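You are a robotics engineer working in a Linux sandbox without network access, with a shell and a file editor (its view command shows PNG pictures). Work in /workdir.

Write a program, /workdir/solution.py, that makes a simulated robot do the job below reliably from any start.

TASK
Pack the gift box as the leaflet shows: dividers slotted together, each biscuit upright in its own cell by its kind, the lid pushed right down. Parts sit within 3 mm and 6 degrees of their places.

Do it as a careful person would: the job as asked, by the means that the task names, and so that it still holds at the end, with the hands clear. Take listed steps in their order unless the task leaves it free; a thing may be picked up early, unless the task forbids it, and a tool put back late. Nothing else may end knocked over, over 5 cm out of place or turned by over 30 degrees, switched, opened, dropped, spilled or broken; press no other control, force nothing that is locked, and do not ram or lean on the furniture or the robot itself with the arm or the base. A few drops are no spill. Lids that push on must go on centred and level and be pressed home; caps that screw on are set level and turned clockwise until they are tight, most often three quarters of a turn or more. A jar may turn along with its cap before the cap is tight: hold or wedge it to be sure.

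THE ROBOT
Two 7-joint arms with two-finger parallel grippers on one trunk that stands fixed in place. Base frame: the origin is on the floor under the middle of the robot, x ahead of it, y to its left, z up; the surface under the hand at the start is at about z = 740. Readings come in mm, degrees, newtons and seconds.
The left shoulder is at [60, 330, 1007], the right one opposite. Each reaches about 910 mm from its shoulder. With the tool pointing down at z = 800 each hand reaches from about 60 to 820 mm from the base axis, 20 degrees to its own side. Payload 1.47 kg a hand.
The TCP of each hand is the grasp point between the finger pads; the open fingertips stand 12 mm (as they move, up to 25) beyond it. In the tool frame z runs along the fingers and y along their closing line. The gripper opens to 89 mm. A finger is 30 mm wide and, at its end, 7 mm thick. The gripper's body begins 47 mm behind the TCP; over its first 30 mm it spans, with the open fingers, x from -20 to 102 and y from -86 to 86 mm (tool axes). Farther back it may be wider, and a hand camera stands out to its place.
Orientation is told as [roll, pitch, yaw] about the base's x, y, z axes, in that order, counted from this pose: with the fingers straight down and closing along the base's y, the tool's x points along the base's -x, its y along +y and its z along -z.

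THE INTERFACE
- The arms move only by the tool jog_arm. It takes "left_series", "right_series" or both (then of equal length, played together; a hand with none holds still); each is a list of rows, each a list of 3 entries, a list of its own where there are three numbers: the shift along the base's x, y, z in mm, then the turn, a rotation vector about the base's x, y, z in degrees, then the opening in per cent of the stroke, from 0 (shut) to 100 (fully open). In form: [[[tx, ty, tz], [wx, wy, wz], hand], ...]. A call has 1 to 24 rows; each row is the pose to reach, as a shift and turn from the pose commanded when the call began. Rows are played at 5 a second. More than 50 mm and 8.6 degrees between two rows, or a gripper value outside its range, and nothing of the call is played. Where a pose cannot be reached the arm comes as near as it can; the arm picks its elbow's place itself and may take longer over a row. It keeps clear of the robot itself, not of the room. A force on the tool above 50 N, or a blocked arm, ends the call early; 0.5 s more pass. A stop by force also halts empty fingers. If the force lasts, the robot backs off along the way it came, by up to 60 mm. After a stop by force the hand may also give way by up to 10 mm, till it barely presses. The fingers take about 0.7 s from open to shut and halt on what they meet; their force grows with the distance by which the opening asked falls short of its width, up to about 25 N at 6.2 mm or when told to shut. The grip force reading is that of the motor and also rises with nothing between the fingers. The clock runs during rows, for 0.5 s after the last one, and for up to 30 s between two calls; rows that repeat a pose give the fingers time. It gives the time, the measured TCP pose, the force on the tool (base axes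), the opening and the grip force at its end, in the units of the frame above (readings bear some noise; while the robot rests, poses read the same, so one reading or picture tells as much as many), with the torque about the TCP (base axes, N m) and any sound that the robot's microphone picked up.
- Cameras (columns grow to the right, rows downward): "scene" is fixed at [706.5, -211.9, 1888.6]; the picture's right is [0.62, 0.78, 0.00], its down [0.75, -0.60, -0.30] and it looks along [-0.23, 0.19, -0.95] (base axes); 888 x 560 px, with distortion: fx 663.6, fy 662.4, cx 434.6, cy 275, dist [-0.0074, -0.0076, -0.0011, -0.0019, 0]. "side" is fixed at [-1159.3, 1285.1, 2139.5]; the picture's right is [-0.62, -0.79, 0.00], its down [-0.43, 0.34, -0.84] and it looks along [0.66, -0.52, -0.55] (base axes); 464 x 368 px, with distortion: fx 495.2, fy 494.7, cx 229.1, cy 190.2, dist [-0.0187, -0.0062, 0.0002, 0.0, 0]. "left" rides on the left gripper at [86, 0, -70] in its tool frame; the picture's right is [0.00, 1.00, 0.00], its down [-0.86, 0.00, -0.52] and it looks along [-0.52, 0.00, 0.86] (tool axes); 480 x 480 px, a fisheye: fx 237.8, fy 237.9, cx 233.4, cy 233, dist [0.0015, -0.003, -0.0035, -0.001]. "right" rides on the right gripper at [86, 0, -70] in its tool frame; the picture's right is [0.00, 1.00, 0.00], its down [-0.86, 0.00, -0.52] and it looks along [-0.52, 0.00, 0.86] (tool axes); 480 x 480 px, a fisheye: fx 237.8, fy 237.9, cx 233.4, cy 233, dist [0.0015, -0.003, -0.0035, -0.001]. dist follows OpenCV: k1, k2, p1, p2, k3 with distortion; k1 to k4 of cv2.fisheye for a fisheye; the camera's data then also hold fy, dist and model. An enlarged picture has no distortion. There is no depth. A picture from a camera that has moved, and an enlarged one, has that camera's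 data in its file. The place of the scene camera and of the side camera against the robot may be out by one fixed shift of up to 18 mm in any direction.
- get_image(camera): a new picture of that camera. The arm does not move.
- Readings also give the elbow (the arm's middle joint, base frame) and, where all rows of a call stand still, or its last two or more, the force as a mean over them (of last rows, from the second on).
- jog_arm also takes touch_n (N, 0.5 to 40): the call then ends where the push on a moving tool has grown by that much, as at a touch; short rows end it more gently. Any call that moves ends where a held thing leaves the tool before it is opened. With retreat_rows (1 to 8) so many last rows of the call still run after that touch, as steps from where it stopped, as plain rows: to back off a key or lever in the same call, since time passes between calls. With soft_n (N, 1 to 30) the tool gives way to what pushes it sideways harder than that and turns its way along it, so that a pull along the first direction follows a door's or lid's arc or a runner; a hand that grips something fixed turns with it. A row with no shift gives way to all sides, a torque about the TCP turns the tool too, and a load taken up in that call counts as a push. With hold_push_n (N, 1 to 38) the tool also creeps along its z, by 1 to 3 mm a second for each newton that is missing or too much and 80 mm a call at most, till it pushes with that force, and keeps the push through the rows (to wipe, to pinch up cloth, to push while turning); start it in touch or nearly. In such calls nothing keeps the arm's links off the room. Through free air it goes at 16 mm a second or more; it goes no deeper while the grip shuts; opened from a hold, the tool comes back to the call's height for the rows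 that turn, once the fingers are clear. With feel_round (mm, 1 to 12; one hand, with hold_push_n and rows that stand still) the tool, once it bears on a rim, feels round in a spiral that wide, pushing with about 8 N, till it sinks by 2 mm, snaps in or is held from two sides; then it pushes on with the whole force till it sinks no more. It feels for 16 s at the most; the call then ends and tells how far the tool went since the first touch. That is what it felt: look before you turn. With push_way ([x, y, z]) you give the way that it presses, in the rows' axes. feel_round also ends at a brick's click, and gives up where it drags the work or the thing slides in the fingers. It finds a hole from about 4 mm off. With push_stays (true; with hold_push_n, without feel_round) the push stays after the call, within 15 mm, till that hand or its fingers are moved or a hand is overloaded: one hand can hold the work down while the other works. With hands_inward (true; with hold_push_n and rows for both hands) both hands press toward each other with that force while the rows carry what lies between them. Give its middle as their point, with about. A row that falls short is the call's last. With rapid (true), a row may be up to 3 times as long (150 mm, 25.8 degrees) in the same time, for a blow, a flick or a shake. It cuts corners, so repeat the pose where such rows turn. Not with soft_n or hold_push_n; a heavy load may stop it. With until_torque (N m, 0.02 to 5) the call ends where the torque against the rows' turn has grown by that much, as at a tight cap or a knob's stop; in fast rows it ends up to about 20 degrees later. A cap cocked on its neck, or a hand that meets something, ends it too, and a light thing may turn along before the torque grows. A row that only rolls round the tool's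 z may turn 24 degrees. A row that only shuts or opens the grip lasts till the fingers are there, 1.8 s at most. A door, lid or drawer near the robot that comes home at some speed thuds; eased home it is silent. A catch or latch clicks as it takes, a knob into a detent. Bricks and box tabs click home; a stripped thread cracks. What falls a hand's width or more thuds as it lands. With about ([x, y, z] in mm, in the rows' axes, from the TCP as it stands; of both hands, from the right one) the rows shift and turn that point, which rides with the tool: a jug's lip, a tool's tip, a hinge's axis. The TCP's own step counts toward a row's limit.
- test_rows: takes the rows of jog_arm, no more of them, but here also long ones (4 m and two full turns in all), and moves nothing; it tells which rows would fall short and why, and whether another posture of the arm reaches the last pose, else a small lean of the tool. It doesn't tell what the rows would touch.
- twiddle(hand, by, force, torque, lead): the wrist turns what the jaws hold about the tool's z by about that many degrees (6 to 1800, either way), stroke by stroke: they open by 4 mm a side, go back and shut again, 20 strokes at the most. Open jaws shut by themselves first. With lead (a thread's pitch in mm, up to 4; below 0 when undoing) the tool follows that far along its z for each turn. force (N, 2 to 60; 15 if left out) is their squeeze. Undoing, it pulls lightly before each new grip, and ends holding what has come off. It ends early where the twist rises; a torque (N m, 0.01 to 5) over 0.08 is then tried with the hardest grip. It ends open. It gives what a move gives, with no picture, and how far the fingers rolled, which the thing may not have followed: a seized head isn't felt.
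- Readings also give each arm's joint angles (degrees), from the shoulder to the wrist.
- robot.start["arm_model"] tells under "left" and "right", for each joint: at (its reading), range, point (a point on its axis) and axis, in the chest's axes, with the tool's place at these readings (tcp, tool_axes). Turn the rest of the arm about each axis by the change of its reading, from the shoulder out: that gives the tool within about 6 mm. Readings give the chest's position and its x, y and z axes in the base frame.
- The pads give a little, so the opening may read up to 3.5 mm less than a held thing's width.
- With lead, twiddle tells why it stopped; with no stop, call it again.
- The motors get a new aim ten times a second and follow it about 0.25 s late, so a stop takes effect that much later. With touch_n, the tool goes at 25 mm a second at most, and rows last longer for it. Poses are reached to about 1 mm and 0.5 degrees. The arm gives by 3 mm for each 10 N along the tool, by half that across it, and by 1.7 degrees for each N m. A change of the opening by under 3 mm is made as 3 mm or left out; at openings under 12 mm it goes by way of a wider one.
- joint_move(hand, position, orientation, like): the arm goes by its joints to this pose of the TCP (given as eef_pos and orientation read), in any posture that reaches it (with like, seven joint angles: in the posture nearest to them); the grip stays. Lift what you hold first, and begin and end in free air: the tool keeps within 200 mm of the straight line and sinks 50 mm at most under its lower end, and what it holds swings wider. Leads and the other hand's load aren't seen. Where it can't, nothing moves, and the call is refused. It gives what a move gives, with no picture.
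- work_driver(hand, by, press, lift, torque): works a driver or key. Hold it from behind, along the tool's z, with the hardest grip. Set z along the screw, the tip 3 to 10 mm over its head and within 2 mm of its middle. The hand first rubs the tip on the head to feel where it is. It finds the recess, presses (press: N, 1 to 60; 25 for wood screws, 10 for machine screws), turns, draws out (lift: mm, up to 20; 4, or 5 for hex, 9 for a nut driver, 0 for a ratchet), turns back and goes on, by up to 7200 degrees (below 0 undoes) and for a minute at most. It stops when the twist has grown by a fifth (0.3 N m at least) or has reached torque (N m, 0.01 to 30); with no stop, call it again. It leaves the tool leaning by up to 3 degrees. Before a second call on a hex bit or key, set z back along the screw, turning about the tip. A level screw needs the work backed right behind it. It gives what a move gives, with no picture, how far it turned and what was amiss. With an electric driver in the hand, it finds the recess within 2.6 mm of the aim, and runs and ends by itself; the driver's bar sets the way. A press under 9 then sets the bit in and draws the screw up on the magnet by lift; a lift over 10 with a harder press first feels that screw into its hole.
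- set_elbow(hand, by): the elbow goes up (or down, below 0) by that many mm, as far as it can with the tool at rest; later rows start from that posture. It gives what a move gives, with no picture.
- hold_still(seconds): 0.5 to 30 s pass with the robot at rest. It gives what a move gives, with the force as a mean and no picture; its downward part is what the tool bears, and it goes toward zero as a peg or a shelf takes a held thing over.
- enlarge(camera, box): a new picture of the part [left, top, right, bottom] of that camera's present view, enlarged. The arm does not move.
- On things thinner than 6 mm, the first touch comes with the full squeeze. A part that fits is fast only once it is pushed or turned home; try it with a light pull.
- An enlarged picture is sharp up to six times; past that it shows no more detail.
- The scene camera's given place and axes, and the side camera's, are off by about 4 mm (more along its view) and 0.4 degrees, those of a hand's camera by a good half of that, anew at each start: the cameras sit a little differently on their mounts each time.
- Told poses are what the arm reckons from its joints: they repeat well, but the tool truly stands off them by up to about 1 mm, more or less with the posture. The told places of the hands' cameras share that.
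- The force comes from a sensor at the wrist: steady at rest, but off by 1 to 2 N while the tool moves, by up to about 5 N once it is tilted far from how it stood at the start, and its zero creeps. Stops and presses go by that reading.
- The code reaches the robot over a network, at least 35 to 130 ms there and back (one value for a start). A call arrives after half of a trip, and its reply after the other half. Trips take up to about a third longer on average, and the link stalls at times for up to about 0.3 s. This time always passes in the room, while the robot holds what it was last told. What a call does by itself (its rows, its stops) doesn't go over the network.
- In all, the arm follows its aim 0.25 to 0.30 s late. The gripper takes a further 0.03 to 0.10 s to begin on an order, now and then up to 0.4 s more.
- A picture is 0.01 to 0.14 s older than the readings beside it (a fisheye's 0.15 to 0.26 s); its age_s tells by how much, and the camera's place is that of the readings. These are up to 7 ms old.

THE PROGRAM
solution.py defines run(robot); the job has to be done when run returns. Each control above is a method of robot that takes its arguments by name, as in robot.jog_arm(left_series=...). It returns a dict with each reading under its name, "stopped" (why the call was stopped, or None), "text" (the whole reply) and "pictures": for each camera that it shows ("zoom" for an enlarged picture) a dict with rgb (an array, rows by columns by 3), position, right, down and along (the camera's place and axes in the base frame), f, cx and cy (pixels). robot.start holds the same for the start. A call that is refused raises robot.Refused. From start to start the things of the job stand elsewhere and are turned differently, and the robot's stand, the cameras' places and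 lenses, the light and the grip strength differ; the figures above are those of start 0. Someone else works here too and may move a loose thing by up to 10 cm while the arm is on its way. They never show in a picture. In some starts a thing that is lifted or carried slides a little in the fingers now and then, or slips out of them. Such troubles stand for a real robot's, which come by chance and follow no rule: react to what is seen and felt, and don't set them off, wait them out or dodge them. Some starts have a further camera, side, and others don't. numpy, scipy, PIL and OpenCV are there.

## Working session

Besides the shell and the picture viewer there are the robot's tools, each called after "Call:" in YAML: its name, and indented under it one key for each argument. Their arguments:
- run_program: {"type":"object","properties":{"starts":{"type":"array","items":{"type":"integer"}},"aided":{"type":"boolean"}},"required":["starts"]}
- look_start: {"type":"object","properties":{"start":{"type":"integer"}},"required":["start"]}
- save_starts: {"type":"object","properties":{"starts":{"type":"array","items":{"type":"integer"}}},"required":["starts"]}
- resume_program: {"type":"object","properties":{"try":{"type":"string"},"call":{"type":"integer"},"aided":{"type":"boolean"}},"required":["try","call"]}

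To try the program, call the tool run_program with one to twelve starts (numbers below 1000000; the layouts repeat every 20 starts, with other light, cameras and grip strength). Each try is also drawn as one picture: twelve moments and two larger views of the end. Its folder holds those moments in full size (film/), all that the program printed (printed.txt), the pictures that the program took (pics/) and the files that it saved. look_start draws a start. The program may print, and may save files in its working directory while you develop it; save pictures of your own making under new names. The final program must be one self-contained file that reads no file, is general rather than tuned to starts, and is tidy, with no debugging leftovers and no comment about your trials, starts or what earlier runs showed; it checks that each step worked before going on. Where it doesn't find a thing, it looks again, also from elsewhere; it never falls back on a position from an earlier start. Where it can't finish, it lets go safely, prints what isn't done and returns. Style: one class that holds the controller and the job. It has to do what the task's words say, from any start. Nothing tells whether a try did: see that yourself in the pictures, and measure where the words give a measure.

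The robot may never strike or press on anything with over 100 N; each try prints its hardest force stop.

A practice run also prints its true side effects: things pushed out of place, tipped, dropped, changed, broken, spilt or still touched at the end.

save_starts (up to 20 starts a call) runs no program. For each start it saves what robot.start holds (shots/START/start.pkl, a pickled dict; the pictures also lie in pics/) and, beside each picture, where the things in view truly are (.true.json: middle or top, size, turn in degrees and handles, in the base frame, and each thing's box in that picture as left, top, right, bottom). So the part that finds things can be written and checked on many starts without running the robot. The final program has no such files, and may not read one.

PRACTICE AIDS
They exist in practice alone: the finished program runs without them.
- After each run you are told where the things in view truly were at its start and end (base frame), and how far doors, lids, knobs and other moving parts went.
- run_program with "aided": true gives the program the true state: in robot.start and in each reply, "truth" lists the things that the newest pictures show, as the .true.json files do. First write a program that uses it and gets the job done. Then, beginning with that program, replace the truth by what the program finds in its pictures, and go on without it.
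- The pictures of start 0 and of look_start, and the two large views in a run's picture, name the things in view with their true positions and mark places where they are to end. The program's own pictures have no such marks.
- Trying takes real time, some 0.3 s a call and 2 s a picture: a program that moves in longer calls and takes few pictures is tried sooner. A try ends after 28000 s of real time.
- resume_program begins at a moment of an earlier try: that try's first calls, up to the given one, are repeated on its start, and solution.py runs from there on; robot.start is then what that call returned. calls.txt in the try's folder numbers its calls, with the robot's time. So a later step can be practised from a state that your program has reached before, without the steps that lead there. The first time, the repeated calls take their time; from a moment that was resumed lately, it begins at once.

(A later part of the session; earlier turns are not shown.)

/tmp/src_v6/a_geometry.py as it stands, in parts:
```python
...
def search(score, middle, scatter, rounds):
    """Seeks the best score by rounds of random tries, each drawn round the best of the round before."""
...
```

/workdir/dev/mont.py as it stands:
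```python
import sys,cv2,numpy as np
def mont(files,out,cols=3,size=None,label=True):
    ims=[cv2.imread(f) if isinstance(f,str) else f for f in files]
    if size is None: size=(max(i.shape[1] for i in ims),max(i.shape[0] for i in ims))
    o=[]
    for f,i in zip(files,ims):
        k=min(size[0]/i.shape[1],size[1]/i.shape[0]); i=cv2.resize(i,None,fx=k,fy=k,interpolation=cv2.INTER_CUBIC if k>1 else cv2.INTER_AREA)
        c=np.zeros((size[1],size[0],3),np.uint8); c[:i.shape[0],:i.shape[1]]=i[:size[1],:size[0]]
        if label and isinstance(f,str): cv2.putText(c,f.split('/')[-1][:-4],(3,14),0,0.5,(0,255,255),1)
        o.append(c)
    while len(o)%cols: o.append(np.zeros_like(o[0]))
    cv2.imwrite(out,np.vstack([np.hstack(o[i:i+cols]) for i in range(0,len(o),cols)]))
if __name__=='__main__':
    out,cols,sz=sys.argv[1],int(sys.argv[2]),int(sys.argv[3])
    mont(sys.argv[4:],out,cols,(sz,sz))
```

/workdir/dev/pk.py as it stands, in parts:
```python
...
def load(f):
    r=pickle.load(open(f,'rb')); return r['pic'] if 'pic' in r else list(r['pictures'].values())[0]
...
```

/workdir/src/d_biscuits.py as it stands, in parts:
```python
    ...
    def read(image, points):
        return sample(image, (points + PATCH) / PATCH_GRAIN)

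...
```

```bash
cd /workdir; sed -n 331,774p src/g_packer.py
```

```text
            x, y = self.box[:2, 3]
            views = [self.look_from(hand, downward(x, y, height, azimuth(hand, (x, y)) + 180 + SIDE[hand] * wrist))
                     for wrist, height in ((-135, 960), (-45, 865), (45, 960), (135, 865))]
            mount, box, share = fit_mount(views, self.box)
            if share > 0.6:
                self.mount[hand], self.box = mount, box
                return
            self.find_box(hand)
        raise RuntimeError(f'the {hand} camera cannot be measured')

    # ------------------------------------------------------------ dividers

    def pack_dividers(self):
        for length, x, y, turn in DIVIDERS:
            slot = level(x, y, FLOOR - TABLE + DIVIDER_HEIGHT / 2, turn)
            for attempt in range(14):
                stray = self.stray_divider('right', length) if attempt else None
                hand, strip = ('right', stray) if stray else self.find_divider(length)
                hand, held = self.fetch_divider(hand, length, strip)
                if held is not None and self.insert_divider(hand, length, held, slot):
                    break
                self.misses.append(strip.place)
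                for arm in SIDE:
                    self.put_back(arm)
            else:
                raise RuntimeError('a divider does not go in')
            self.slots.append(slot)
            self.misses.clear()

    def find_divider(self, length):
        """A loose divider of this length; standing ones come first, which leaves room round a fallen one."""
        def seek(view):
            lid = seek_frame(view, True, TRAY)
            for strip in seek_dividers(view, length):
                ribbon = lid is not None and lies_along(strip.frame, lid @ level(0, 0, 0, 90), 14)
                strip.doubt = 1.5 * ramp(strip.score, 0.9, 0.55) + 0.5 * strip.breadth ** 2 + 2 * ribbon
                if self.lies_free(view, strip.place):
                    yield strip

        return self.find('a divider', 'right', seek)

    def stray_divider(self, hand, length):
        """A divider that has fallen into the box or onto it, or None."""
        self.opening[hand] = 20
        for strip in seek_dividers(self.view_box(hand), length, RIM - 10):
            over = within(self.box, BOX, apply(strip.frame, np.outer((-0.5, 0, 0.5), X * length))).any()
            packed = strip.breadth < 0.7 and any(lies_along(strip.frame, self.box @ slot, 14) for slot in self.slots)
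            if over and not packed and strip.score > 0.7 and self.missed(strip.place) < 4:
                return strip
        return None

    def fetch_divider(self, hand, length, strip):
        """Takes a divider by its top edge. Returns the hand that has it, and its frame in that tool's or None."""
        self.opening[hand] = 20
        rough = self.either_way(hand, strip.frame, DIVIDER_GRIP)
        views = [self.look_from(hand, rough @ DIVIDER_GRIP @ twist(-60, aside, -85)) for aside in (75, -75, 0)]
        frame = size_up_divider(views, length, rough)
        if frame is None:
            return hand, None
        if angle_between(frame[:3, 2], UP) < 25:
            return hand, self.take_divider(hand, views, frame, self.missed(strip.place))
        held = self.scoop_divider(hand, views, length, frame, self.missed(strip.place))
        if held is not None and held[2, 2] < -0.5:
            hand, held = OTHER[hand], self.turn_divider(hand, length, held, EDGES_GRIP, DIVIDER_HEIGHT)
        if held is not None:
            hand, held = OTHER[hand], self.turn_divider(hand, length, held, DIVIDER_GRIP, DIVIDER_THICKNESS)
        return hand, held

    def reach_divider(self, hand, views, grips, width, skip):
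        """Goes to the best of these grips that the fingers get down to; skip passes over so many. False if to none."""
        opening, walls = self.opening[hand], [rim_points(self.box, BOX, (10, 25, BOX[2]))]
        costs = [4 * rank + self.awkwardness(hand, grip, opening, walls) + 250 * crowding(views, grip, width, opening)
                 for rank, grip in enumerate(grips)]
        for index in np.roll(np.argsort(costs), -skip):
            if not self.travel(hand, grips[index] @ twist(z=-45)):
                continue
            push = self.light_push(hand)
            if self.close_in(hand, grips[index]):
                return True
            if width > 8 and near(self.tool(hand), grips[index], 7, 3):
                return self.play(hand, [self.tool(hand)] * 3, hold_push_n=push)
            if width <= 8 and near(self.tool(hand), grips[index], 10.5, 3):
                return self.move(hand, self.tool(hand) @ twist(z=-0.7))
        return False

    def take_divider(self, hand, views, frame, misses):
        """Takes a standing divider by its faces, if possible in the middle; after misses with a narrower opening."""
        self.opening[hand] = max(13 - 3 * misses, 7)
        grips = [self.either_way(hand, frame @ level(x, 0, 0), DIVIDER_GRIP) @ DIVIDER_GRIP for x in (0, 51, -51)]
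        if not (self.reach_divider(hand, views, grips, DIVIDER_THICKNESS, misses // 2) and self.clamp(hand, 1, 3.7)):
            return None
        return self.lift(hand, pose(frame[:3, 3], self.tool(hand)[:3, :3] @ TOOL_DOWN))

    def scoop_divider(self, hand, views, length, frame, skip):
        """Takes a fallen divider by its edges, off its middle. One that leans may stand up between the fingers."""
        across = unit(np.cross(UP, frame[:3, 0]))
        bed = pose(frame[:3, 3], np.column_stack([frame[:3, 0], across, np.cross(frame[:3, 0], across)]))
        _, wide, low = np.abs(bed[:3, :3].T @ frame[:3, :3]) @ (0, DIVIDER_THICKNESS, DIVIDER_HEIGHT)
        self.opening[hand] = wide + 8
        grip = downward(0, 0, fingertip(wide + 8) - low / 2 - 3, 0)
        spots = [side * x for x in (length / 2 - 22, 32, length / 2 - 6) for side in (1, -1)] + [0]
        grips = [self.either_way(hand, bed @ level(x, 0, 0), grip) @ grip for x in spots]
        if not (self.reach_divider(hand, views, grips, wide, skip) and self.clamp(hand, 1, 27)):
            return None
        if self.width(hand) < 3.7 and abs(frame[2, 2]) > 0.2:
            frame = bed @ twist(0, 0, (DIVIDER_HEIGHT - low) / 2, 0 if frame[2, 2] > 0 else 180)
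        elif self.width(hand) < 15:
            self.grip(hand, self.width(hand) + 8)
            return None
        return self.lift(hand, frame)

    def turn_divider(self, giver, length, held, grip, width):
        """The other hand takes over a divider with this grip, of this width; returns its frame in that tool's, or None."""
        taker = OTHER[giver]
        grips = [level(x, 0, 0) @ grip @ twist(about_z=turn) for x in (0, 51, -51) for turn in (0, 180)]
        grip = self.meet(giver, held, grips, width + 17)
        part, gripped = self.tool(giver) @ held, False
        if grip is not None:
            views = []
            for aside in (55, -55, 0):
                self.move(taker, part @ grip @ twist(-40, aside, -85))
                views.append(self.look(taker))
            seen = settle_divider(views, length, fit_divider(views, length, part)[0])
            if seen is not None and near(seen, part, 20, 40):
                part = seen
                gripped = (self.move(taker, part @ grip @ twist(z=-45)) and self.close_in(taker, part @ grip)
                           and self.clamp(taker, 0.6 * width, width + 1.5))
        return self.pass_over(giver, part, gripped)

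    def insert_divider(self, hand, length, held, slot):
        """Puts a held divider into its slot in the box and makes sure that it is there. False if it isn't."""
        for _ in range(4):
            goal = self.either_way(hand, self.box @ slot, inverse(held))
            turned = inverse(self.box) @ goal
            if not self.travel(hand, raised(goal, BOX[2] + 16) @ inverse(held)):
                break
            view = self.look(hand)
            if not self.see_box(hand, view):
                continue
            frame = fit_shape([view], plate(length), view.tool @ held, (3, 0.5, 0, 0, 0, 0.3))
            if frame is not None:
                held = inverse(view.tool) @ frame
            if self.holds(hand) and self.lower_divider(hand, length, held, self.box @ turned):
                self.grip(hand, 16)
                return self.check_divider(hand, length, turned)
            if not self.holds(hand):
                break
        return False

    def lower_divider(self, hand, length, held, goal):
        """Dips one end under the rim first, sets it near the wall and then brings the rest down level."""
        rim, dip, foot = RIM - FLOOR, np.degrees(12 / length), level(0, 0, -DIVIDER_HEIGHT / 2)
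        stages = [(-2, rim + 14, dip), (-2, rim + 10, dip), (-2, rim + 6, dip), (-2, rim + 2.5, dip), (0.5, rim + 2, dip),
                  (0.5, rim - 1, dip * 2 / 3), (0.5, rim - 4, dip / 3), (0.5, rim - 7, 0)]
        stages += [(0, height, 0) for height in np.arange(rim - 11, -7, -3.5)]
        self.play(hand, [goal @ foot @ twist(x, 0, z, 0, pitch) @ inverse(held @ foot) for x, z, pitch in stages], touch_n=5)
        if not self.holds(hand) or (self.tool(hand) @ held @ foot)[2, 3] > FLOOR + 9:
            return False
        self.feel(hand, raised(self.tool(hand), -3), 5)
        return True

    def check_divider(self, hand, length, slot):
        """Makes sure by oblique views that a divider is down in its slot, and presses it down if it isn't."""
        over = raised(self.box @ slot @ DIVIDER_GRIP, 65)
        for aside in (80, -80, 60, -60):
            view = self.look_from(hand, over @ twist(-30, aside))
            self.see_box(hand, view)
            goal = self.box @ slot
            frame = fit_shape([view], plate(length), goal, (0, 2, 0, 0, 0, 1), (5, 3))
            ends = np.outer((-0.5, 0.5), X * length)
            if frame is not None and np.abs(apply(inverse(goal) @ frame, ends)[:, 1]).max() < 2.5:
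                return True
            if aside == -80:
                self.grip(hand, 0)
                for x in (0, length / 2 - 25, 25 - length / 2):
                    top = goal @ downward(x, 0, DIVIDER_HEIGHT / 2 + fingertip(0), 0)
                    if self.travel(hand, raised(top, 45)):
                        self.feel(hand, raised(top, -4), 8)
        return False

    # ------------------------------------------------------------ biscuits

    def pack_biscuits(self):
        before = self.view_box('left')
        for _ in range(30):
            kind, cell = self.empty[0]
            hand, rough = self.find_biscuit(kind)
            hand, held = self.fetch_biscuit(hand, kind, rough)
            if held is None:
                self.misses.append(rough.place)
            else:
                self.place_biscuit(hand, cell, held)
            for arm in SIDE:
                self.put_back(arm)
            view = self.view_box('left')
            filled = [(kind, cell) for sort, cell in self.empty
                      if sort == kind and seated_biscuit([view], kind, self.middle(cell)) is not None]
            if filled:
                self.empty.remove(filled[0])
                self.misses.clear()
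                before = view
            else:
                self.clear_box('left', before)
            if not self.empty:
                return self.centre_biscuits('left')
        raise RuntimeError(f'{len(self.empty)} cells are still empty')

    def middle(self, cell):
        return apply(self.box, (*cell, SEATED - TABLE))

    def find_biscuit(self, kind):
        """A loose biscuit of this kind or else one that hides its kind."""
        def seek(view):
            patches = [(sort, place) for sort, place in seek_biscuits(view) if self.lies_free(view, place)]
            for sort, place in sorted(patches, key=lambda patch: (patch[0] is None, apart(patch[1], view.eye))):
                biscuit = size_up_biscuit([view], sort, place) if sort in (kind, None) else None
                if biscuit is not None:
                    ray = biscuit.place - view.eye
                    biscuit.place = view.eye + ray * (TRAY + 14 - view.eye[2]) / ray[2]
                    biscuit.doubt = 0.6 * (sort is None) + ramp(biscuit.score, 0.55, 0.25)
                    biscuit.others = [other for _, other in patches if apart(other, place) > 30]
                    yield biscuit
                    if biscuit.doubt < 0.3:
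                        return

        return self.find(f'a {kind} biscuit', 'left', seek)

    def fetch_biscuit(self, hand, kind, rough):
        """Takes a biscuit by its top. Returns the hand that has it, and its frame in that tool's or None.

        One that stands tilted or in a tight spot is only moved to a better place."""
        biscuit = self.measure_biscuit(hand, rough)
        if biscuit is None:
            return hand, None
        grip = self.best_grip(hand, biscuit)
        tight = clearance(grip, 50, self.obstacles(biscuit)) < 0 or cramp(hand, grip) > 20
        tilted = 0.7 < biscuit.axis[2] < 0.99
        if not self.vacated and (tight or tilted) and not self.missed(rough.place):
            return hand, None
        if self.vacated and (tight or self.missed(rough.place) % 4 == 3):
            self.shift_biscuit(hand, biscuit)
            return hand, None
        held = self.take_biscuit(hand, biscuit, grip, 58 if clearance(grip, 58, self.obstacles(biscuit)) > 1 else 50)
        if self.vacated and tilted:
            self.put_back(hand, self.room(biscuit))
            return hand, None
        if held is None or biscuit.axis[2] > 0.7:
            return hand, held
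        return OTHER[hand], self.turn_biscuit(hand, held, kind)

    def room(self, biscuit):
        """A level place with room for a biscuit: one from which another was taken."""
        return max(self.vacated, key=lambda place: min([apart(place, other) for other in biscuit.others] + [70])
                   + min(place[2], TRAY + 15) - 70 * within(self.box, BOX, place, 60))

    def obstacles(self, biscuit):
        """Points on what stands round a biscuit: the box's walls, the table and other biscuits."""
        table = [(*biscuit.place[:2] + way * radius, TABLE - 2) for way in AROUND[::2] for radius in (25, 50, 75)]
        return np.vstack([rim_points(self.box, BOX - wall, (15, 30, BOX[2])) for wall in (0, WALL)] + [table]
                         + [other + np.pad(AROUND[::2] * 20, ((0, 0), (0, 1))) for other in biscuit.others])

    def best_grip(self, hand, biscuit):
        """The tool's pose for taking a biscuit; where the arm's reach asks for it, the tool leans."""
        frame = standing_on(biscuit.place, biscuit.axis)
        if abs(biscuit.axis[2]) <= 0.7:
            flank = min((frame @ level(0, 0, 0, yaw) for yaw in range(0, 360, 2)), key=lambda frame: frame[2, 0])
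            back = np.clip(angle_between(biscuit.axis, UP) - 90, -15, 35)
            return flank @ twist(about_y=back) @ FLANK_GRIP
        grip, obstacles = BISCUIT_GRIP if biscuit.axis[2] > 0 else CUP_GRIP, [self.obstacles(biscuit)]
        for lean in (0, 15, 30, 45):
            grips = [frame @ level(0, 0, 0, yaw) @ twist(about_y=way) @ grip
                     for yaw in range(0, 360, 10) for way in {lean, -lean}]
            best = self.easiest(hand, grips, 58, obstacles)
            if not overreach(hand, raised(best, 70)) and not cramp(hand, best @ twist(z=-45)):
                break
        return best

    def measure_biscuit(self, hand, rough):
        """Looks at a biscuit from close by and from three sides; returns its pose, or None."""
        self.opening[hand] = 58
        over = raised(self.best_grip(hand, SimpleNamespace(place=rough.place, axis=UP, others=rough.others)), 50)
        views = [self.look_from(hand, over @ twist(*aside)) for aside in ((0, 90, -10), (0, -90, -10), (0, 0, 0))]
        biscuit = size_up_biscuit(views, rough.kind, rough.place)
        if biscuit is not None:
            biscuit.others = rough.others
        return biscuit

    def take_biscuit(self, hand, biscuit, grip, opening):
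        """Takes a biscuit with this grip; returns its frame in the tool's, or None."""
        self.opening[hand] = opening
        if not (self.travel(hand, grip @ twist(z=-45)) and self.close_in(hand, grip) and self.pinch(hand, 40)):
            self.grip(hand, opening)
            return None
        across = self.tool(hand)[:3, 1]
        axis = unit(biscuit.axis - across * (across @ biscuit.axis))
        held = self.lift(hand, pose(biscuit.place, np.column_stack([np.cross(across, axis), across, axis])))
        if held is not None and biscuit.axis[2] > 0.99 and not within(self.box, BOX, biscuit.place, 20):
            self.vacated.append(biscuit.place)
        return held

    def shift_biscuit(self, hand, biscuit):
        """Takes a biscuit out of a tight spot, any way that the fingers fit, and sets it down where there is room."""
        tips = max(biscuit.place[2] - 5, FLOOR + DIVIDER_HEIGHT + 1.5 if within(self.box, BOX, biscuit.place) else 0)
        shifts = [downward(*biscuit.place[:2], tips + fingertip(48), heading(self.box) + yaw) @ twist(x, y)
                  for yaw in range(0, 360, 30) for x in (0, -6, 6) for y in (0, -2, 2, -4, 4, -6, 6)]
        obstacles = self.obstacles(biscuit)
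        grip = min(shifts, key=lambda tool: self.effort(hand, tool) / 10 + apart(tool[:3, 3], biscuit.place) / 3
                   - min(clearance(tool, 48, obstacles), 2.5))
        room = self.room(biscuit)
        self.take_biscuit(hand, biscuit, grip, 48)
        self.put_back(hand, room)

    def clear_box(self, hand, before):
        """Takes out a biscuit that has fallen into the box since an earlier view of it."""
        for _ in range(6):
            view = self.look_from(hand, self.box @ inverse(before.box) @ before.tool)
            if self.see_box(hand, view):
                place = seek_change(before, view)
                biscuit = place is not None and self.measure_biscuit(hand, SimpleNamespace(kind=None, place=place, others=[]))
                if not biscuit:
                    return
                self.shift_biscuit(hand, biscuit)
        raise RuntimeError('a biscuit has fallen into the box and does not come out')

    def turn_biscuit(self, giver, held, kind):
        """The other hand takes over a biscuit by its top, if it is of this kind; returns its frame in that tool's."""
        taker = OTHER[giver]
        grip = self.meet(giver, held, [level(0, 0, 0, yaw) @ BISCUIT_GRIP for yaw in (90, 270)], 58)
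        part, gripped = self.tool(giver) @ held, False
        if grip is not None:
            view = self.look(taker)
            fits = [fit_biscuit([view], sort, part[:3, 3], part[:3, 2], np.diag([2, 2, 0]) @ part[:3, :3].T, 0)
                    for sort in CELLS]
            seen = max(fits, key=lambda biscuit: biscuit.score)
            if seen.score > 0.3 and seen.kind == kind:
                part[:3, 3] = seen.place
                gripped = self.close_in(taker, part @ grip) and self.pinch(taker, 40)
        return self.pass_over(giver, part, gripped)

    def place_biscuit(self, hand, cell, held):
        """Lowers a biscuit into a cell, as far as the fingers can go, and lets it go."""
        at_end, at_side = abs(cell[0]) > 60, abs(cell[1]) > 30
        turns = (0, 90, 180, 270) if at_end == at_side else (0, 180) if at_end else (90, 270)
        tips = apply(inverse(held), [(x, 0, fingertip(self.width(hand))) for x in (15, -15)])[:, 2].min()
        height = (RIM if at_end and at_side else FLOOR + DIVIDER_HEIGHT) + 1.5 - tips
        for _ in range(3):
            goal = self.easiest(hand, [self.box @ level(*cell, height - TABLE, turn) @ inverse(held) for turn in turns], 50)
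            turned = inverse(self.box) @ goal
            if not self.travel(hand, raised(goal, SEATED + 55 - height)):
                return
            view = self.look(hand)
            cv2.fillConvexPoly(view.free, cv2.convexHull(np.int32(project(view, apply(view.tool @ held, SKIN * 1.15)))), 0)
            if self.see_box(hand, view):
                goal = self.box @ turned
                if self.holds(hand) and self.move(hand, raised(goal, SEATED + 46 - height)) and self.feel(hand, goal):
                    self.grip(hand, 47)
                self.rise(hand)
                return

    def centre_biscuits(self, hand):
        """Measures the biscuits row by row, and draws each that is off to the middle of its cell."""
        self.opening[hand] = 0
        for x in (-76.5, -25.5, 25.5, 76.5):
            row = [(kind, cell) for kind in CELLS for cell in CELLS[kind] if cell[0] == x]
            for limit in (1.3, 1.5, 1.7, 1.9, 2.1):
                views = [self.view_box(hand, (x, y), 870) for y in (35, -35)]
                align(views[0], self.box)
                places = [(seated_biscuit(views, kind, self.middle(cell)), self.middle(cell)) for kind, cell in row]
                off = [(place, middle) for place, middle in places if place is None or apart(place, middle) > limit]
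                for place, middle in off:
                    self.drag_biscuit(hand, middle if place is None else place, middle)
                if not off:
                    break
            else:
                print('Not done: a biscuit may be off the middle of its cell.')

    def drag_biscuit(self, hand, place, goal):
        """Rests the shut fingertips lightly on a biscuit's top and slides it to the goal."""
        top = downward(*place[:2], SEATED + BISCUIT_HALF_HEIGHT + fingertip(0), tool_yaw(self.tool(hand)))
        if self.travel(hand, raised(top, 25)) and self.feel(hand, raised(top, 2.5), 3):
            push = self.light_push(hand)
            self.play(hand, [self.tool(hand)] * 4, hold_push_n=push)
            start = self.tool(hand)
            self.play(hand, [level(*(goal - place) * share) @ start for share in (0.25, 0.5, 0.75, 1, 1)], hold_push_n=push)
        self.move(hand, raised(self.tool(hand), 25), 6)

    # ------------------------------------------------------------ lid

    def pack_lid(self):
        self.opening['right'] = 40
        self.view_box('right')
        for _ in range(7):
            hand, lid = self.find('the lid', 'right', self.seek_lid)
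            held = self.take_lid(hand, lid.frame)
            if held is not None and self.put_lid_on(hand, held):
                return
            self.put_back(hand)
        raise RuntimeError('the lid does not go on')

    @staticmethod
    def seek_lid(view):
        for base in (TRAY, RIM - 15, RIM):
            frame = seek_frame(view, True, base)
            if frame is not None:
                return [SimpleNamespace(frame=frame, place=frame[:3, 3], doubt=0)]
        return []

    def take_lid(self, hand, rough):
        """Takes the lid by its bow; returns its frame in the tool's, or None."""
        self.opening[hand] = 40
        lid = self.measure_lid(hand, self.either_way(hand, rough, LID_GRIP))
        if lid is None or not (self.close_in(hand, lid @ LID_GRIP) and self.clamp(hand, 12, 24)):
            return None
        return self.lift(hand, lid, max(CARRY + 15, self.tool(hand)[2, 3] + 35))

    def measure_lid(self, hand, lid):
        views = [self.look_from(hand, lid @ LID_GRIP @ twist(x, 0, z)) for x, z in ((-60, -110), (0, -45))]
        return fit_shape(views, LID_SHAPE, lid, (10, 10, 5, 2, 2, 5))

    def put_lid_on(self, hand, held):
        """Sets the lid on the box and presses it home. False if it fell, or doesn't sit afterwards."""
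        for _ in range(4):
            goal = self.either_way(hand, self.box @ level(0, 0, BOX[2] + 2.5 - LID[2]), inverse(held))
            if not self.travel(hand, raised(goal, 45) @ inverse(held)):
                return False
            view = self.look(hand)
            lid = fit_shape([view], LID_SHAPE, view.tool @ held, (3, 1, 3, 0.3, 2, 1))
            if lid is not None:
                held = inverse(view.tool) @ lid
            self.move(hand, raised(goal, 28) @ inverse(held), 20)
            touched = not self.feel(hand, raised(goal, -9) @ inverse(held), 5)
            if not self.holds(hand):
                return False
            if touched and (self.tool(hand) @ held)[2, 3] < goal[2, 3] + 6:
                self.feel(hand, raised(self.tool(hand), -8), 12)
                self.grip(hand, 40)
                lid = self.measure_lid(hand, goal)
                return lid is not None and near(lid, goal, 5, 2) and lid[2, 3] < goal[2, 3] + 2.5
            self.find_box(hand, load=held)
        return False


def run(robot):
    Packer(robot).pack()
```

```bash
cd /workdir; cat dev/tail.py; cat dev/x_drops.py; cat dev/p_mix.py; cat dev/p_bis.py; cat dev/bt.py; cat dev/res.py; ls runs | tail -30
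```

```text
# ======================= development only =======================
import pickle as _pk, functools as _ft, sys as _sys, traceback as _tb
np.set_printoptions(suppress=True, precision=2, linewidth=200)
_LOG = open('log.txt', 'w', buffering=1)
_P = [None]
def _log(*a): print('%6.1f' % _P[0].now['time'], *a, file=_LOG)
def _fmt(x):
    if isinstance(x, np.ndarray) and x.shape == (4, 4):
        return 'T(%.1f %.1f %.1f|%.1f t%.1f)' % (*x[:3, 3], heading(x) if x[2, 2] > 0.01 else tool_yaw(x), np.degrees(np.arccos(min(1, abs(x[2, 2])))))
    if isinstance(x, SimpleNamespace):
        if hasattr(x, 'rgb'): return 'v%s' % getattr(x, 'n', '?')
        if hasattr(x, 'frame'): return 'D(%s s%.2f b%.2f)' % (_fmt(x.frame), getattr(x, 'score', 0), getattr(x, 'breadth', 0))
        if hasattr(x, 'score'): return 'B(%s %s t%.0f s%.2f)' % (x.kind, x.place.round(1), angle_between(x.axis, UP), x.score)
        if hasattr(x, 'outline'): return 'S%d' % (2 * x.size[0]) if hasattr(x, 'size') else 'plate'
        if hasattr(x, 'place'): return 'R(%s)' % x.place.round(1)
    if isinstance(x, (list, tuple)): return '[' + ' '.join(_fmt(y) for y in x[:14]) + ']'
    if isinstance(x, np.ndarray): return str(x.round(1)).replace('\n', '') if x.size < 10 else 'arr'
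    if isinstance(x, float): return '%.2f' % x
    return str(x)
def _wrap(f, name, method, enter=True):
    if isinstance(f, staticmethod): return f
    @_ft.wraps(f)
    def g(*a, **k):
        b = a[1:] if method else a
        if enter: _log('>', name, *map(_fmt, b))
        try: r = f(*a, **k)
        except Exception as e:
            if name.startswith(('pack_', 'get_ready')): _log(_tb.format_exc() if not isinstance(e, RuntimeError) else 'ERROR %s' % e)
            raise
        _log('<' if enter else ' ', name, *([] if enter else map(_fmt, b[:3])), '=', _fmt(r))
        return r
    return g
_QUIET = set('tool width holds play way move feel grip rise travel stops park easiest either_way look effort awkwardness missed lies_free middle obstacles seek_lid find clamp close_in lift look_from look_down look_over view_box pack is_loose seated best_grip pinch put_back light_push'.split())
for _n, _f in list(vars(Packer).items()):
    if callable(_f) and not _n.startswith('_') and _n not in _QUIET: setattr(Packer, _n, _wrap(_f, _n, True))
for _n in ('fit_shape', 'size_up_biscuit', 'seek_frame', 'seek_biscuits', 'seek_dividers', 'size_up_divider', 'seated_biscuit', 'seek_change'):
    globals()[_n] = _wrap(globals()[_n], _n, False, False)
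_fm = fit_mount
def fit_mount(*a):
    r = _fm(*a); _log('  mount', r[0][:3, 3], Rotation.from_matrix(r[0][:3, :3]).as_rotvec(degrees=True), _fmt(r[1]), round(r[2], 2)); return r
class _Robot:
    def __init__(s, r): s.r = r; s.start = r.start; s.Refused = r.Refused; s.pic = None; s.calls = 0
    def __getattr__(s, n):
        def g(**k):
            s.calls += 1
            r = getattr(s.r, n)(**k)
            if n == 'get_image': s.pic = r
            if n in ('jog_arm', 'joint_move'):
                h = k.get('hand') or ('left' if 'left_series' in k else 'right')
                snd = [l[:90] for l in r['text'].split('\n') if any(w in l for w in ('thud', 'click', 'crack', 'short'))]
                if r['stopped'] or snd or 'touch_n' in k:
                    _log('  call', s.calls, h, r[h + '_eef_pos'], r[h + '_orientation'], 'F', r[h + '_force'], 'M', r[h + '_moment'], 'w', r[h + '_grip_width'], (r['stopped'] or '')[:120], *snd)
            return r
        return g
_look = Packer.look
_N = [0]
_LAST = {}
def _inhand(s, hand, r):
    if not s.holds(hand) or not r.get('truth'): return []
    T = s.tool(hand)
    t = min(r['truth'], key=lambda t: np.linalg.norm(t['centre'] - apply(T, (0, 0, 28))))
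    return ['HELD', t['name'][:9], apply(inverse(T), t['centre']).round(1), 'yaw', round(wrap(t['yaw'] - tool_yaw(T), 180), 1), 'tilt', t['tilt'], 'F', s.now[hand + '_gripper_force']]
def _look2(s, hand):
    v = _look(s, hand); _N[0] += 1; v.n = _N[0]; r = s.robot.pic
    _pk.dump(dict(pic=r['pictures'][hand], truth=r.get('truth'), now={k: x for k, x in s.now.items() if k.startswith(hand)}, hand=hand, mount=s.mount[hand], box=s.box, leaflet=s.leaflet, slots=list(s.slots)), open('v%d.pkl' % v.n, 'wb'))
    _log('  look v%d' % v.n, 'call', s.robot.calls, hand, _fmt(v.tool), 'w', s.width(hand), 'J3 %.0f' % s.now[hand + '_joint angles'][2], *_inhand(s, hand, r))
    return v
Packer.look = _look2
def _new(robot):
    p = Packer(_Robot(robot)); _P[0] = p
    return p
def run(robot):
    p = _new(robot)
    try: p.pack()
    except Exception: _tb.print_exc(); _log(_tb.format_exc())


_BOXES = [(531,58),(475,105),(475,91),(484,-52),(452,55),(512,45),(503,29),(506,16),(430,90),(572,84),(581,-1),(535,14),(485,6),(423,53),(553,107),(537,-21),(538,48),(485,-59),(477,-34),(506,102)]
def _layout(p):
    c = [t['centre'] for t in p.now['truth'] if t['name'] == 'gift box'][0]
    return int(np.argmin([apart(c, b) for b in _BOXES]))
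_PLAN = {}      # (stage, count of lifts in that stage) -> share of the carry, or -1 for the lift
_COUNT = {}
_DUE = [None]
_ga = _Robot.__getattr__
def _getattr(s, n):
    g = _ga(s, n)
    if n != 'jog_arm': return g
    def h(**k):
        p = _P[0]; hand = 'left' if 'left_series' in k else 'right'; rows = k[hand + '_series']
        if _DUE[0] is None or _DUE[0][0] != hand or not p.holds(hand) or len(rows) < 3 or 'touch_n' in k: return g(**k)
        share = _DUE[0][1]; _DUE[0] = None
        i = min(int(round(share * (len(rows) - 2))), len(rows) - 2, 20); wide = 100 * (p.width(hand) + 6) / STROKE
        k[hand + '_series'] = rows[:i] + [[*r[:2], wide] for r in rows[i:i + 2]] + [[*rows[i + 1][:2], wide], rows[i + 1]]
        r = g(**k); r = dict(r); r['stopped'] = 'injected drop'; _log('DROP', hand, share, r[hand + '_eef_pos'])
        return r
    return h
_Robot.__getattr__ = _getattr
_lift = Packer.lift
def _lift2(s, hand, part, height=CARRY):
    stage = s.to_do[0]; c = _COUNT[stage] = _COUNT.get(stage, 0) + 1
    share = _PLAN.get((stage, c))
    if share is not None and share < 0: _DUE[0] = (hand, -share)
    r = _lift(s, hand, part, height)
    _DUE[0] = (hand, share) if share is not None and share >= 0 and r is not None else None
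    return r
Packer.lift = _lift2
def run(robot):
    p = _new(robot); n = _layout(p); _log('LAYOUT', n)
    plans = {0: {2: -0.5, 6: 0.8}, 1: {5: 0.3, 9: 1.0}, 3: {3: 0.6, 11: 0.85}, 4: {1: 0.9, 7: -0.8}, 8: {6: 0.5, 12: 0.7}}
    for c, share in plans.get(n, {}).items(): _PLAN['biscuits', c] = share
    lids = {0: -0.5, 1: 0.5, 3: 1.0, 4: 0.8, 8: 0.25}
    if n in lids: _PLAN['lid', 1] = lids[n]
    else:
        plans = [{1: -0.3, 5: 0.5}, {2: -0.6, 6: -0.3}, {1: 0.3, 6: 0.8}, {2: 0.6, 5: -0.01}, {3: -0.5}, {3: 1.0}, {1: 1.0}, {4: 0.4}, {2: 0.85}, {5: 0.9}, {1: -0.01, 4: 0.15}, {4: -0.8}]
        for c, share in plans[n % 12].items(): _PLAN['dividers', c] = share
    p.pack()
def run(robot):
    p = _new(robot); n = _layout(p); _log('LAYOUT', n)
    plans = {0: {2: -0.5, 6: 0.8}, 1: {5: 0.3, 9: 1.0}, 3: {3: 0.6, 11: 0.85}, 4: {1: 0.9, 7: -0.8}, 8: {6: 0.5, 12: 0.7}, 12: {4: 0.75, 10: 0.95}}
    for c, share in plans.get(n, {}).items(): _PLAN['biscuits', c] = share
    lids = {0: -0.5, 1: 0.5, 3: 1.0, 4: 0.8, 8: 0.25}
    if n in lids: _PLAN['lid', 1] = lids[n]
    p.pack()
exec(open('/workdir/dev/lab.py').read())
import re
# every close measurement of a biscuit against the truth
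for a in sys.argv[1:]:
    r='/workdir/runs/'+a; print(a)
    for l in open(r+'/log.txt'):
        m=re.search(r'^ *(\S+) +size_up_biscuit \[v(\d+) v(\d+) v(\d+)\] (\w+) \[(.*?)\] = (None|B\(\w+ \[(.*?)\] t(\d+) s([\d.]+))',l)
        if not m: continue
        d=pickle.load(open(f'{r}/v{m[4]}.pkl','rb')); p=np.array(m[6].split(),float)
        T=[t for t in d['truth'] or [] if 'biscuit' in t['name']]
        t=min(T,key=lambda t:np.linalg.norm(t['centre']-p))
        if m[7]!='None' and m[9]=='0' and t['tilt']==0 and np.linalg.norm(t['centre']-np.array(m[8].split(),float))<4: continue
        print(' ',m[1],'v'+m[2],m[5][:4],p.round(),'->',m[7][:4] if m[7]=='None' else (np.array(m[8].split(),float).round().tolist(),m[9],m[10]),'| true',t['name'][:4],t['centre'],t['tilt'])
exec(open('/workdir/dev/u4.py').read().split("if __name__")[0])
import os,re
ims=[]
for r in sorted(glob.glob('/workdir/runs/'+sys.argv[1]+'_*')):
    log=open(r+'/log.txt').read().split('\n'); ev=[]
    for l in log:
        w=l.split()
        if len(w)<3: continue
        t=w[0].split('.')[0]
        if w[1]=='DROP': ev.append('DROP%s@%s'%(w[3],t))
        elif w[1]=='ERROR' or 'Traceback' in l: ev.append('ERR@'+t)
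        elif w[1]=='call' and ('left the' in l or 'leaves' in l or 'no longer' in l or 'slip' in l): ev.append('SLIP@'+t)
        elif w[1]=='<' and w[2] in ('take_divider','scoop_divider','insert_divider','take_biscuit','measure_biscuit','take_lid','put_lid_on','turn_divider','turn_biscuit','meet') and w[4] in ('None','False'): ev.append(w[2]+'-@'+t)
        elif w[1]=='>' and w[2] in ('scoop_divider','turn_biscuit','shift_biscuit','clear_box'): ev.append(w[2]+'@'+t)
        elif w[1]=='size_up_divider' and w[-1]=='None': ev.append('sz-@'+t)
    ev.append('drags%d'%sum('> drag_biscuit' in l for l in log))
    n=max(int(f[1:-4]) for f in os.listdir(r) if re.match(r'v\d+\.pkl',f)); v=loadv(f'{r}/v{n}'); box=pickle.load(open(f'{r}/v{n}.pkl','rb'))['box']
    o=''
    if v.truth:
        try:
            e=offsets(v,box); o='off '+' '.join('%.1f'%x for x in sorted([np.hypot(*x) for x in e.values()])[::-1][:3])+' n%d'%len(e)
        except Exception: pass
    print(r.split('start')[1],o,' '.join(ev).replace('_divider','D').replace('_biscuit','B'),open(r+'/printed.txt').read()[:100].strip())
    f=cv2.imread(r+'/film.png'); ims.append(label(cv2.resize(f[600:,:640],(480,300),interpolation=cv2.INTER_AREA),r.split('start')[1]))
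show(ims,4)
027_start142
027_start145
027_start147
027_start149
027_start150
027_start151
027_start152
027_start153
027_start154
027_start155
027_start158
027_start159
028_start145
028_start147
028_start150
028_start153
028_start155
028_start158
029_start142
029_start147
029_start149
029_start152
029_start153
029_start154
029_start155
029_start160
029_start161
029_start163
029_start164
029_start168
```

```bash
cd /workdir; cat dev/lab.py dev/ed.py dev/build.sh dev/sum.sh dev/s2.py; python3 - <<'E'
import pickle
s=pickle.load(open('shots/0/start.pkl','rb'))
m=s['arm_model']['left']
print(m.keys() if hasattr(m,'keys') else type(m))
print(m)
E
```

```text
import glob,pickle,sys,time
sys.path.insert(0,'/workdir/dev')
from mont import mont
for f in sorted(glob.glob('/workdir/src/[a-f]_*.py')): exec(compile(open(f).read(),f,'exec'),globals())
np.set_printoptions(suppress=True,precision=2,linewidth=220)
def rundir(s): return sorted(glob.glob(f'/workdir/runs/*_start{s}'))[-1]
def loadv(f,mount=np.eye(4)):
    d=pickle.load(open(f if f.endswith('.pkl') else f+'.pkl','rb')); h=d['hand']; n=d['now']
    T=pose(n[h+'_eef_pos'],Rotation.from_euler('xyz',n[h+'_orientation'],degrees=True).as_matrix()@TOOL_DOWN)
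    v=make_view(d['pic'],T,n[h+'_grip_width'],d.get('mount',mount)); v.truth=d.get('truth'); v.hand=h; v.now=n
    return v
def coll(s,name): return loadv(glob.glob(f'/workdir/runs/01[012]_start{s}')[0]+'/'+name)
def bgr(v,g=0.8): return np.clip(255*(v.rgb[:,:,::-1]/255.)**g,0,255).astype(np.uint8).copy()
def show(ims,cols,size=None): mont(ims,'/workdir/v/m.png',cols,size)
def dots(im,uv,col,k=1,r=1):
    for p in np.reshape(uv,(-1,2)): cv2.circle(im,(int((p[0]+.5)*k*16-8),int((p[1]+.5)*k*16-8)),int(r*16),col,-1,cv2.LINE_AA,4)
def label(im,t): cv2.putText(im,str(t),(3,13),0,0.45,(0,255,255),1); return im
def overlay(v,form,frame,k=1,reach=3):
    im=cv2.resize(bgr(v),None,fx=k,fy=k,interpolation=cv2.INTER_CUBIC)
    P=np.array([q[0] for q in form.outline(apply(inverse(frame),v.eye))]); dots(im,project(v,apply(frame,P)),(255,0,0),k,0.8)
    t=trace(v,form,frame,reach)
    if len(t.rays): dots(im,project(v,v.eye+100*t.rays@v.camera[:3,:3].T),(0,255,0),k,0.8)
    return im
def old(f,T=None,w=38,mount=np.eye(4)):
    d=pickle.load(open(f+'.pkl','rb')); pic=list(d['pictures'].values())[0]
    R=Rotation.from_matrix(np.column_stack([pic['right'],pic['down'],pic['along']])).as_matrix()
    v=make_view(pic,pose(pic['position'],R)@inverse(pose(CAMERA_PLACE,CAMERA_AXES)),w,mount); v.truth=d.get('truth'); return v
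def patch(v,c,half=40,g=0.4):
    a=unit(np.subtract(c,v.eye)); r=unit(np.cross(v.camera[:3,1],a)); d=np.cross(a,r)
    s=np.arange(-half,half,g); return sample(v.rgb,project(v,np.array(c)+s[None,:,None]*r+s[:,None,None]*d))

def L(d,n): return loadv(f'{rundir(d) if "_" not in str(d) else "/workdir/runs/"+d}/v{n}')
def sub(f,a,b):
    f='/workdir/src/'+{'a':'a_geometry','b':'b_pictures','c':'c_shapes','d':'d_biscuits','e':'e_dividers','g':'g_packer'}.get(f,f)+'.py'
    s=open(f).read(); assert s.count(a)==1,(f,a,s.count(a)); open(f,'w').write(s.replace(a,b))
def between(f,a,b,new):
    f='/workdir/src/'+{'a':'a_geometry','b':'b_pictures','c':'c_shapes','d':'d_biscuits','e':'e_dividers','g':'g_packer'}.get(f,f)+'.py'
    s=open(f).read(); assert s.count(a)==1,(a,s.count(a)); i=s.index(a); j=len(s) if b is None else s.index(b,i+1); open(f,'w').write(s[:i]+new+s[j:])
#!/bin/bash
# build.sh final | dev [extra file]
cd /workdir
if [ "$1" = final ]; then cat src/[a-z]_*.py > solution.py; else cat src/[a-z]_*.py dev/tail.py $2 > solution.py; fi
python3 -m py_compile solution.py && wc -l solution.py
#!/bin/bash
# sum.sh run from to : compact log
awk -v a=${2:-0} -v b=${3:-99999} '$1+0>=a && $1+0<=b' /workdir/runs/$1/log.txt | grep -v "${4:-look v\|fit_shape\|see_box\|seek_frame\|> lower_div\|> take_div\|> find_div}" | cut -c1-${W:-190}
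exec(open('/workdir/dev/lab.py').read())
ims=[]
for a in sys.argv[2:]:
    d,ns=a.split(':')
    for n in ns.split(','):
        v=loadv(f'{rundir(d) if "_" not in d else "/workdir/runs/"+d}/v{n}'); ims.append(label(bgr(v)[:370],d+':'+n))
show(ims,int(sys.argv[1]))
dict_keys(['at', 'range', 'point', 'axis', 'slides', 'tcp', 'tool_axes'])
{'at': [-92.81, -20.74, 72.16, 114.98, 20.67, 72.78, 151.8], 'range': [[-175.0, 175.0], [-116.0, 118.0], [-175.0, 175.0], [-3.0, 181.0], [-175.0, 175.0], [-95.0, 178.0], [-175.0, 175.0]], 'point': [[60.0, 330.0, 0.0], [60.0, 330.0, 0.0], [65.1, 226.4, 274.0], [114.3, 243.8, 279.7], [434.5, 384.4, 247.4], [434.5, 384.4, 247.4], [501.4, 420.2, 150.3]], 'axis': [[0.0, 0.0, -1.0], [-0.9988, -0.0491, 0.0], [-0.0174, 0.3537, -0.9352], [-0.3496, 0.8741, 0.3371], [-0.8418, -0.4511, 0.2966], [-0.4723, 0.8814, 0.0], [0.0005, 0.0003, 1.0]], 'slides': [False, False, False, False, False, False, False], 'tcp': [501.3, 420.2, 0.5], 'tool_axes': [[-1.0, 0.0002, 0.0005], [0.0002, 1.0, -0.0003], [-0.0005, -0.0003, -1.0]]}
```

```bash
cd /workdir; cat > dev/bs.py <<'E'
exec(open('/workdir/dev/lab.py').read())
import re,os
rows=[]
for r in sorted(sum([glob.glob('/workdir/runs/%s_*'%a) for a in sys.argv[1:]],[])):
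    if not os.path.exists(r+'/log.txt'): continue
    for l in open(r+'/log.txt'):
        m=re.search(r'^ *(\S+) +size_up_biscuit \[v(\d+) v(\d+) v(\d+)\] (\w+) \[(.*?)\] = (B\(\w+ \[(.*?)\] t(\d+) s([\d.]+))',l)
        if not m: continue
        rows.append((float(m[10]),int(m[9]),m[5][:4],r[14:],m[2],np.array(m[8].split(),float)))
for k in ('choc','vani','pist','None'):
    s=np.array([r[0] for r in rows if r[2]==k and r[1]==0]); 
    if len(s): print(k,len(s),np.percentile(s,[0,1,5,50]))
for r in sorted(rows,key=lambda r:r[0]):
    if r[0]<0.62:
        d=pickle.load(open(f'/workdir/runs/{r[3]}/v{r[4]}.pkl','rb')); T=[t for t in d['truth'] or [] if 'biscuit' in t['name']]
        t=min(T,key=lambda t:np.linalg.norm(t['centre']-r[5])) if T else None
        print(r[:5],r[5].round(), t and (t['name'][:4],round(np.linalg.norm(t['centre']-r[5])),t['tilt']))
E
python3 dev/bs.py 025 026 027 028 029 | awk 'NR<=4 || !seen[$4 $7 $8]++' | head -70
```

```text
choc 80 [0.37 0.39 0.51 0.71]
vani 78 [0.41 0.65 0.73 0.78]
pist 62 [0.92 0.93 0.94 0.96]
(0.36, 110, 'choc', '027_start149', '82') [868. 212. 784.] ('pist', 202, 0)
(0.36, 56, 'vani', '029_start153', '312') [ 516. -256.  775.] ('choc', 245, 0)
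(0.37, 110, 'vani', '029_start153', '167') [ 528. -285.  749.] ('choc', 275, 0)
(0.37, 52, 'vani', '029_start153', '211') [ 452. -259.  762.] ('choc', 249, 0)
(0.37, 51, 'vani', '029_start153', '244') [ 531. -243.  780.] ('choc', 235, 0)
(0.37, 0, 'choc', '029_start160', '62') [583. 420. 766.] ('vani', 100, 0)
(0.37, 56, 'vani', '029_start160', '184') [ 540. -244.  776.] ('choc', 216, 0)
(0.39, 56, 'vani', '029_start160', '250') [ 544. -242.  781.] ('choc', 215, 0)
(0.39, 53, 'vani', '029_start160', '272') [ 538. -246.  776.] ('choc', 217, 0)
(0.4, 0, 'choc', '027_start149', '52') [523. 476. 766.] ('choc', 1, 0)
(0.4, 120, 'vani', '029_start153', '222') [ 469. -255.  788.] ('choc', 244, 0)
(0.4, 128, 'vani', '029_start160', '217') [ 509. -261.  779.] ('choc', 231, 0)
(0.4, 65, 'vani', '029_start160', '283') [ 516. -241.  769.] ('choc', 210, 0)
(0.41, 111, 'choc', '027_start149', '88') [872. 176. 773.] ('pist', 215, 0)
(0.41, 56, 'vani', '029_start153', '156') [ 432. -260.  768.] ('choc', 253, 0)
(0.41, 54, 'vani', '029_start153', '178') [ 452. -260.  760.] ('choc', 249, 0)
(0.41, 0, 'vani', '029_start161', '68') [436. 388. 766.] ('vani', 2, 0)
(0.42, 0, 'choc', '027_start147', '91') [438. 406. 766.] ('choc', 1, 0)
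(0.42, 56, 'vani', '029_start160', '173') [ 473. -254.  761.] ('choc', 226, 0)
(0.46, 56, 'vani', '029_start153', '189') [ 509. -242.  778.] ('choc', 230, 0)
(0.47, 120, 'vani', '029_start153', '233') [ 481. -265.  776.] ('choc', 252, 0)
(0.47, 0, 'choc', '029_start155', '76') [303. 400. 765.] ('choc', 2, 0)
(0.48, 121, 'vani', '029_start153', '255') [ 561. -272.  771.] ('choc', 269, 0)
(0.48, 120, 'vani', '029_start153', '334') [ 482. -267.  776.] ('choc', 255, 0)
(0.48, 120, 'vani', '029_start153', '345') [ 479. -267.  776.] ('choc', 255, 0)
(0.49, 120, 'vani', '029_start153', '323') [ 480. -266.  776.] ('choc', 254, 0)
(0.51, 0, 'choc', '029_start155', '82') [564. 367. 765.] ('vani', 113, 0)
(0.53, 139, 'choc', '027_start149', '76') [833. 167. 782.] ('pist', 184, 0)
(0.53, 81, 'choc', '029_start163', '77') [511.  46. 761.] ('choc', 1, 76)
(0.54, 30, 'choc', '029_start152', '74') [282. 376. 762.] ('choc', 2, 23)
(0.54, 180, 'None', '029_start168', '102') [427. 356. 766.] ('vani', 1, 180)
(0.55, 0, 'choc', '027_start150', '84') [595. 422. 765.] ('choc', 2, 0)
(0.56, 0, 'choc', '029_start152', '54') [504. 374. 766.] ('choc', 2, 0)
(0.57, 0, 'choc', '029_start152', '80') [504. 373. 766.] ('choc', 2, 0)
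(0.58, 0, 'choc', '027_start151', '67') [626. 366. 766.] ('vani', 145, 0)
(0.58, 0, 'choc', '029_start152', '60') [423. 380. 767.] ('choc', 2, 0)
(0.58, 0, 'choc', '029_start153', '98') [367. 425. 766.] ('choc', 2, 0)
(0.58, 0, 'choc', '029_start155', '70') [412. 372. 766.] ('choc', 2, 0)
(0.59, 0, 'choc', '027_start150', '91') [723. 353. 766.] ('vani', 135, 0)
(0.59, 77, 'None', '029_start153', '369') [377. 162. 762.] ('vani', 1, 81)
(0.6, 131, 'None', '029_start163', '243') [534. 257. 770.] ('pist', 2, 134)
(0.6, 8, 'None', '029_start168', '154') [433. 120. 761.] ('vani', 2, 0)
(0.61, 87, 'None', '029_start160', '111') [611. 165. 762.] ('vani', 3, 95)
(0.61, 0, 'choc', '029_start161', '62') [353. 506. 766.] ('choc', 2, 0)
(0.61, 9, 'None', '029_start168', '142') [432. 117. 761.] ('vani', 2, 0)
(0.61, 14, 'None', '029_start168', '150') [433. 118. 764.] ('vani', 4, 0)
```

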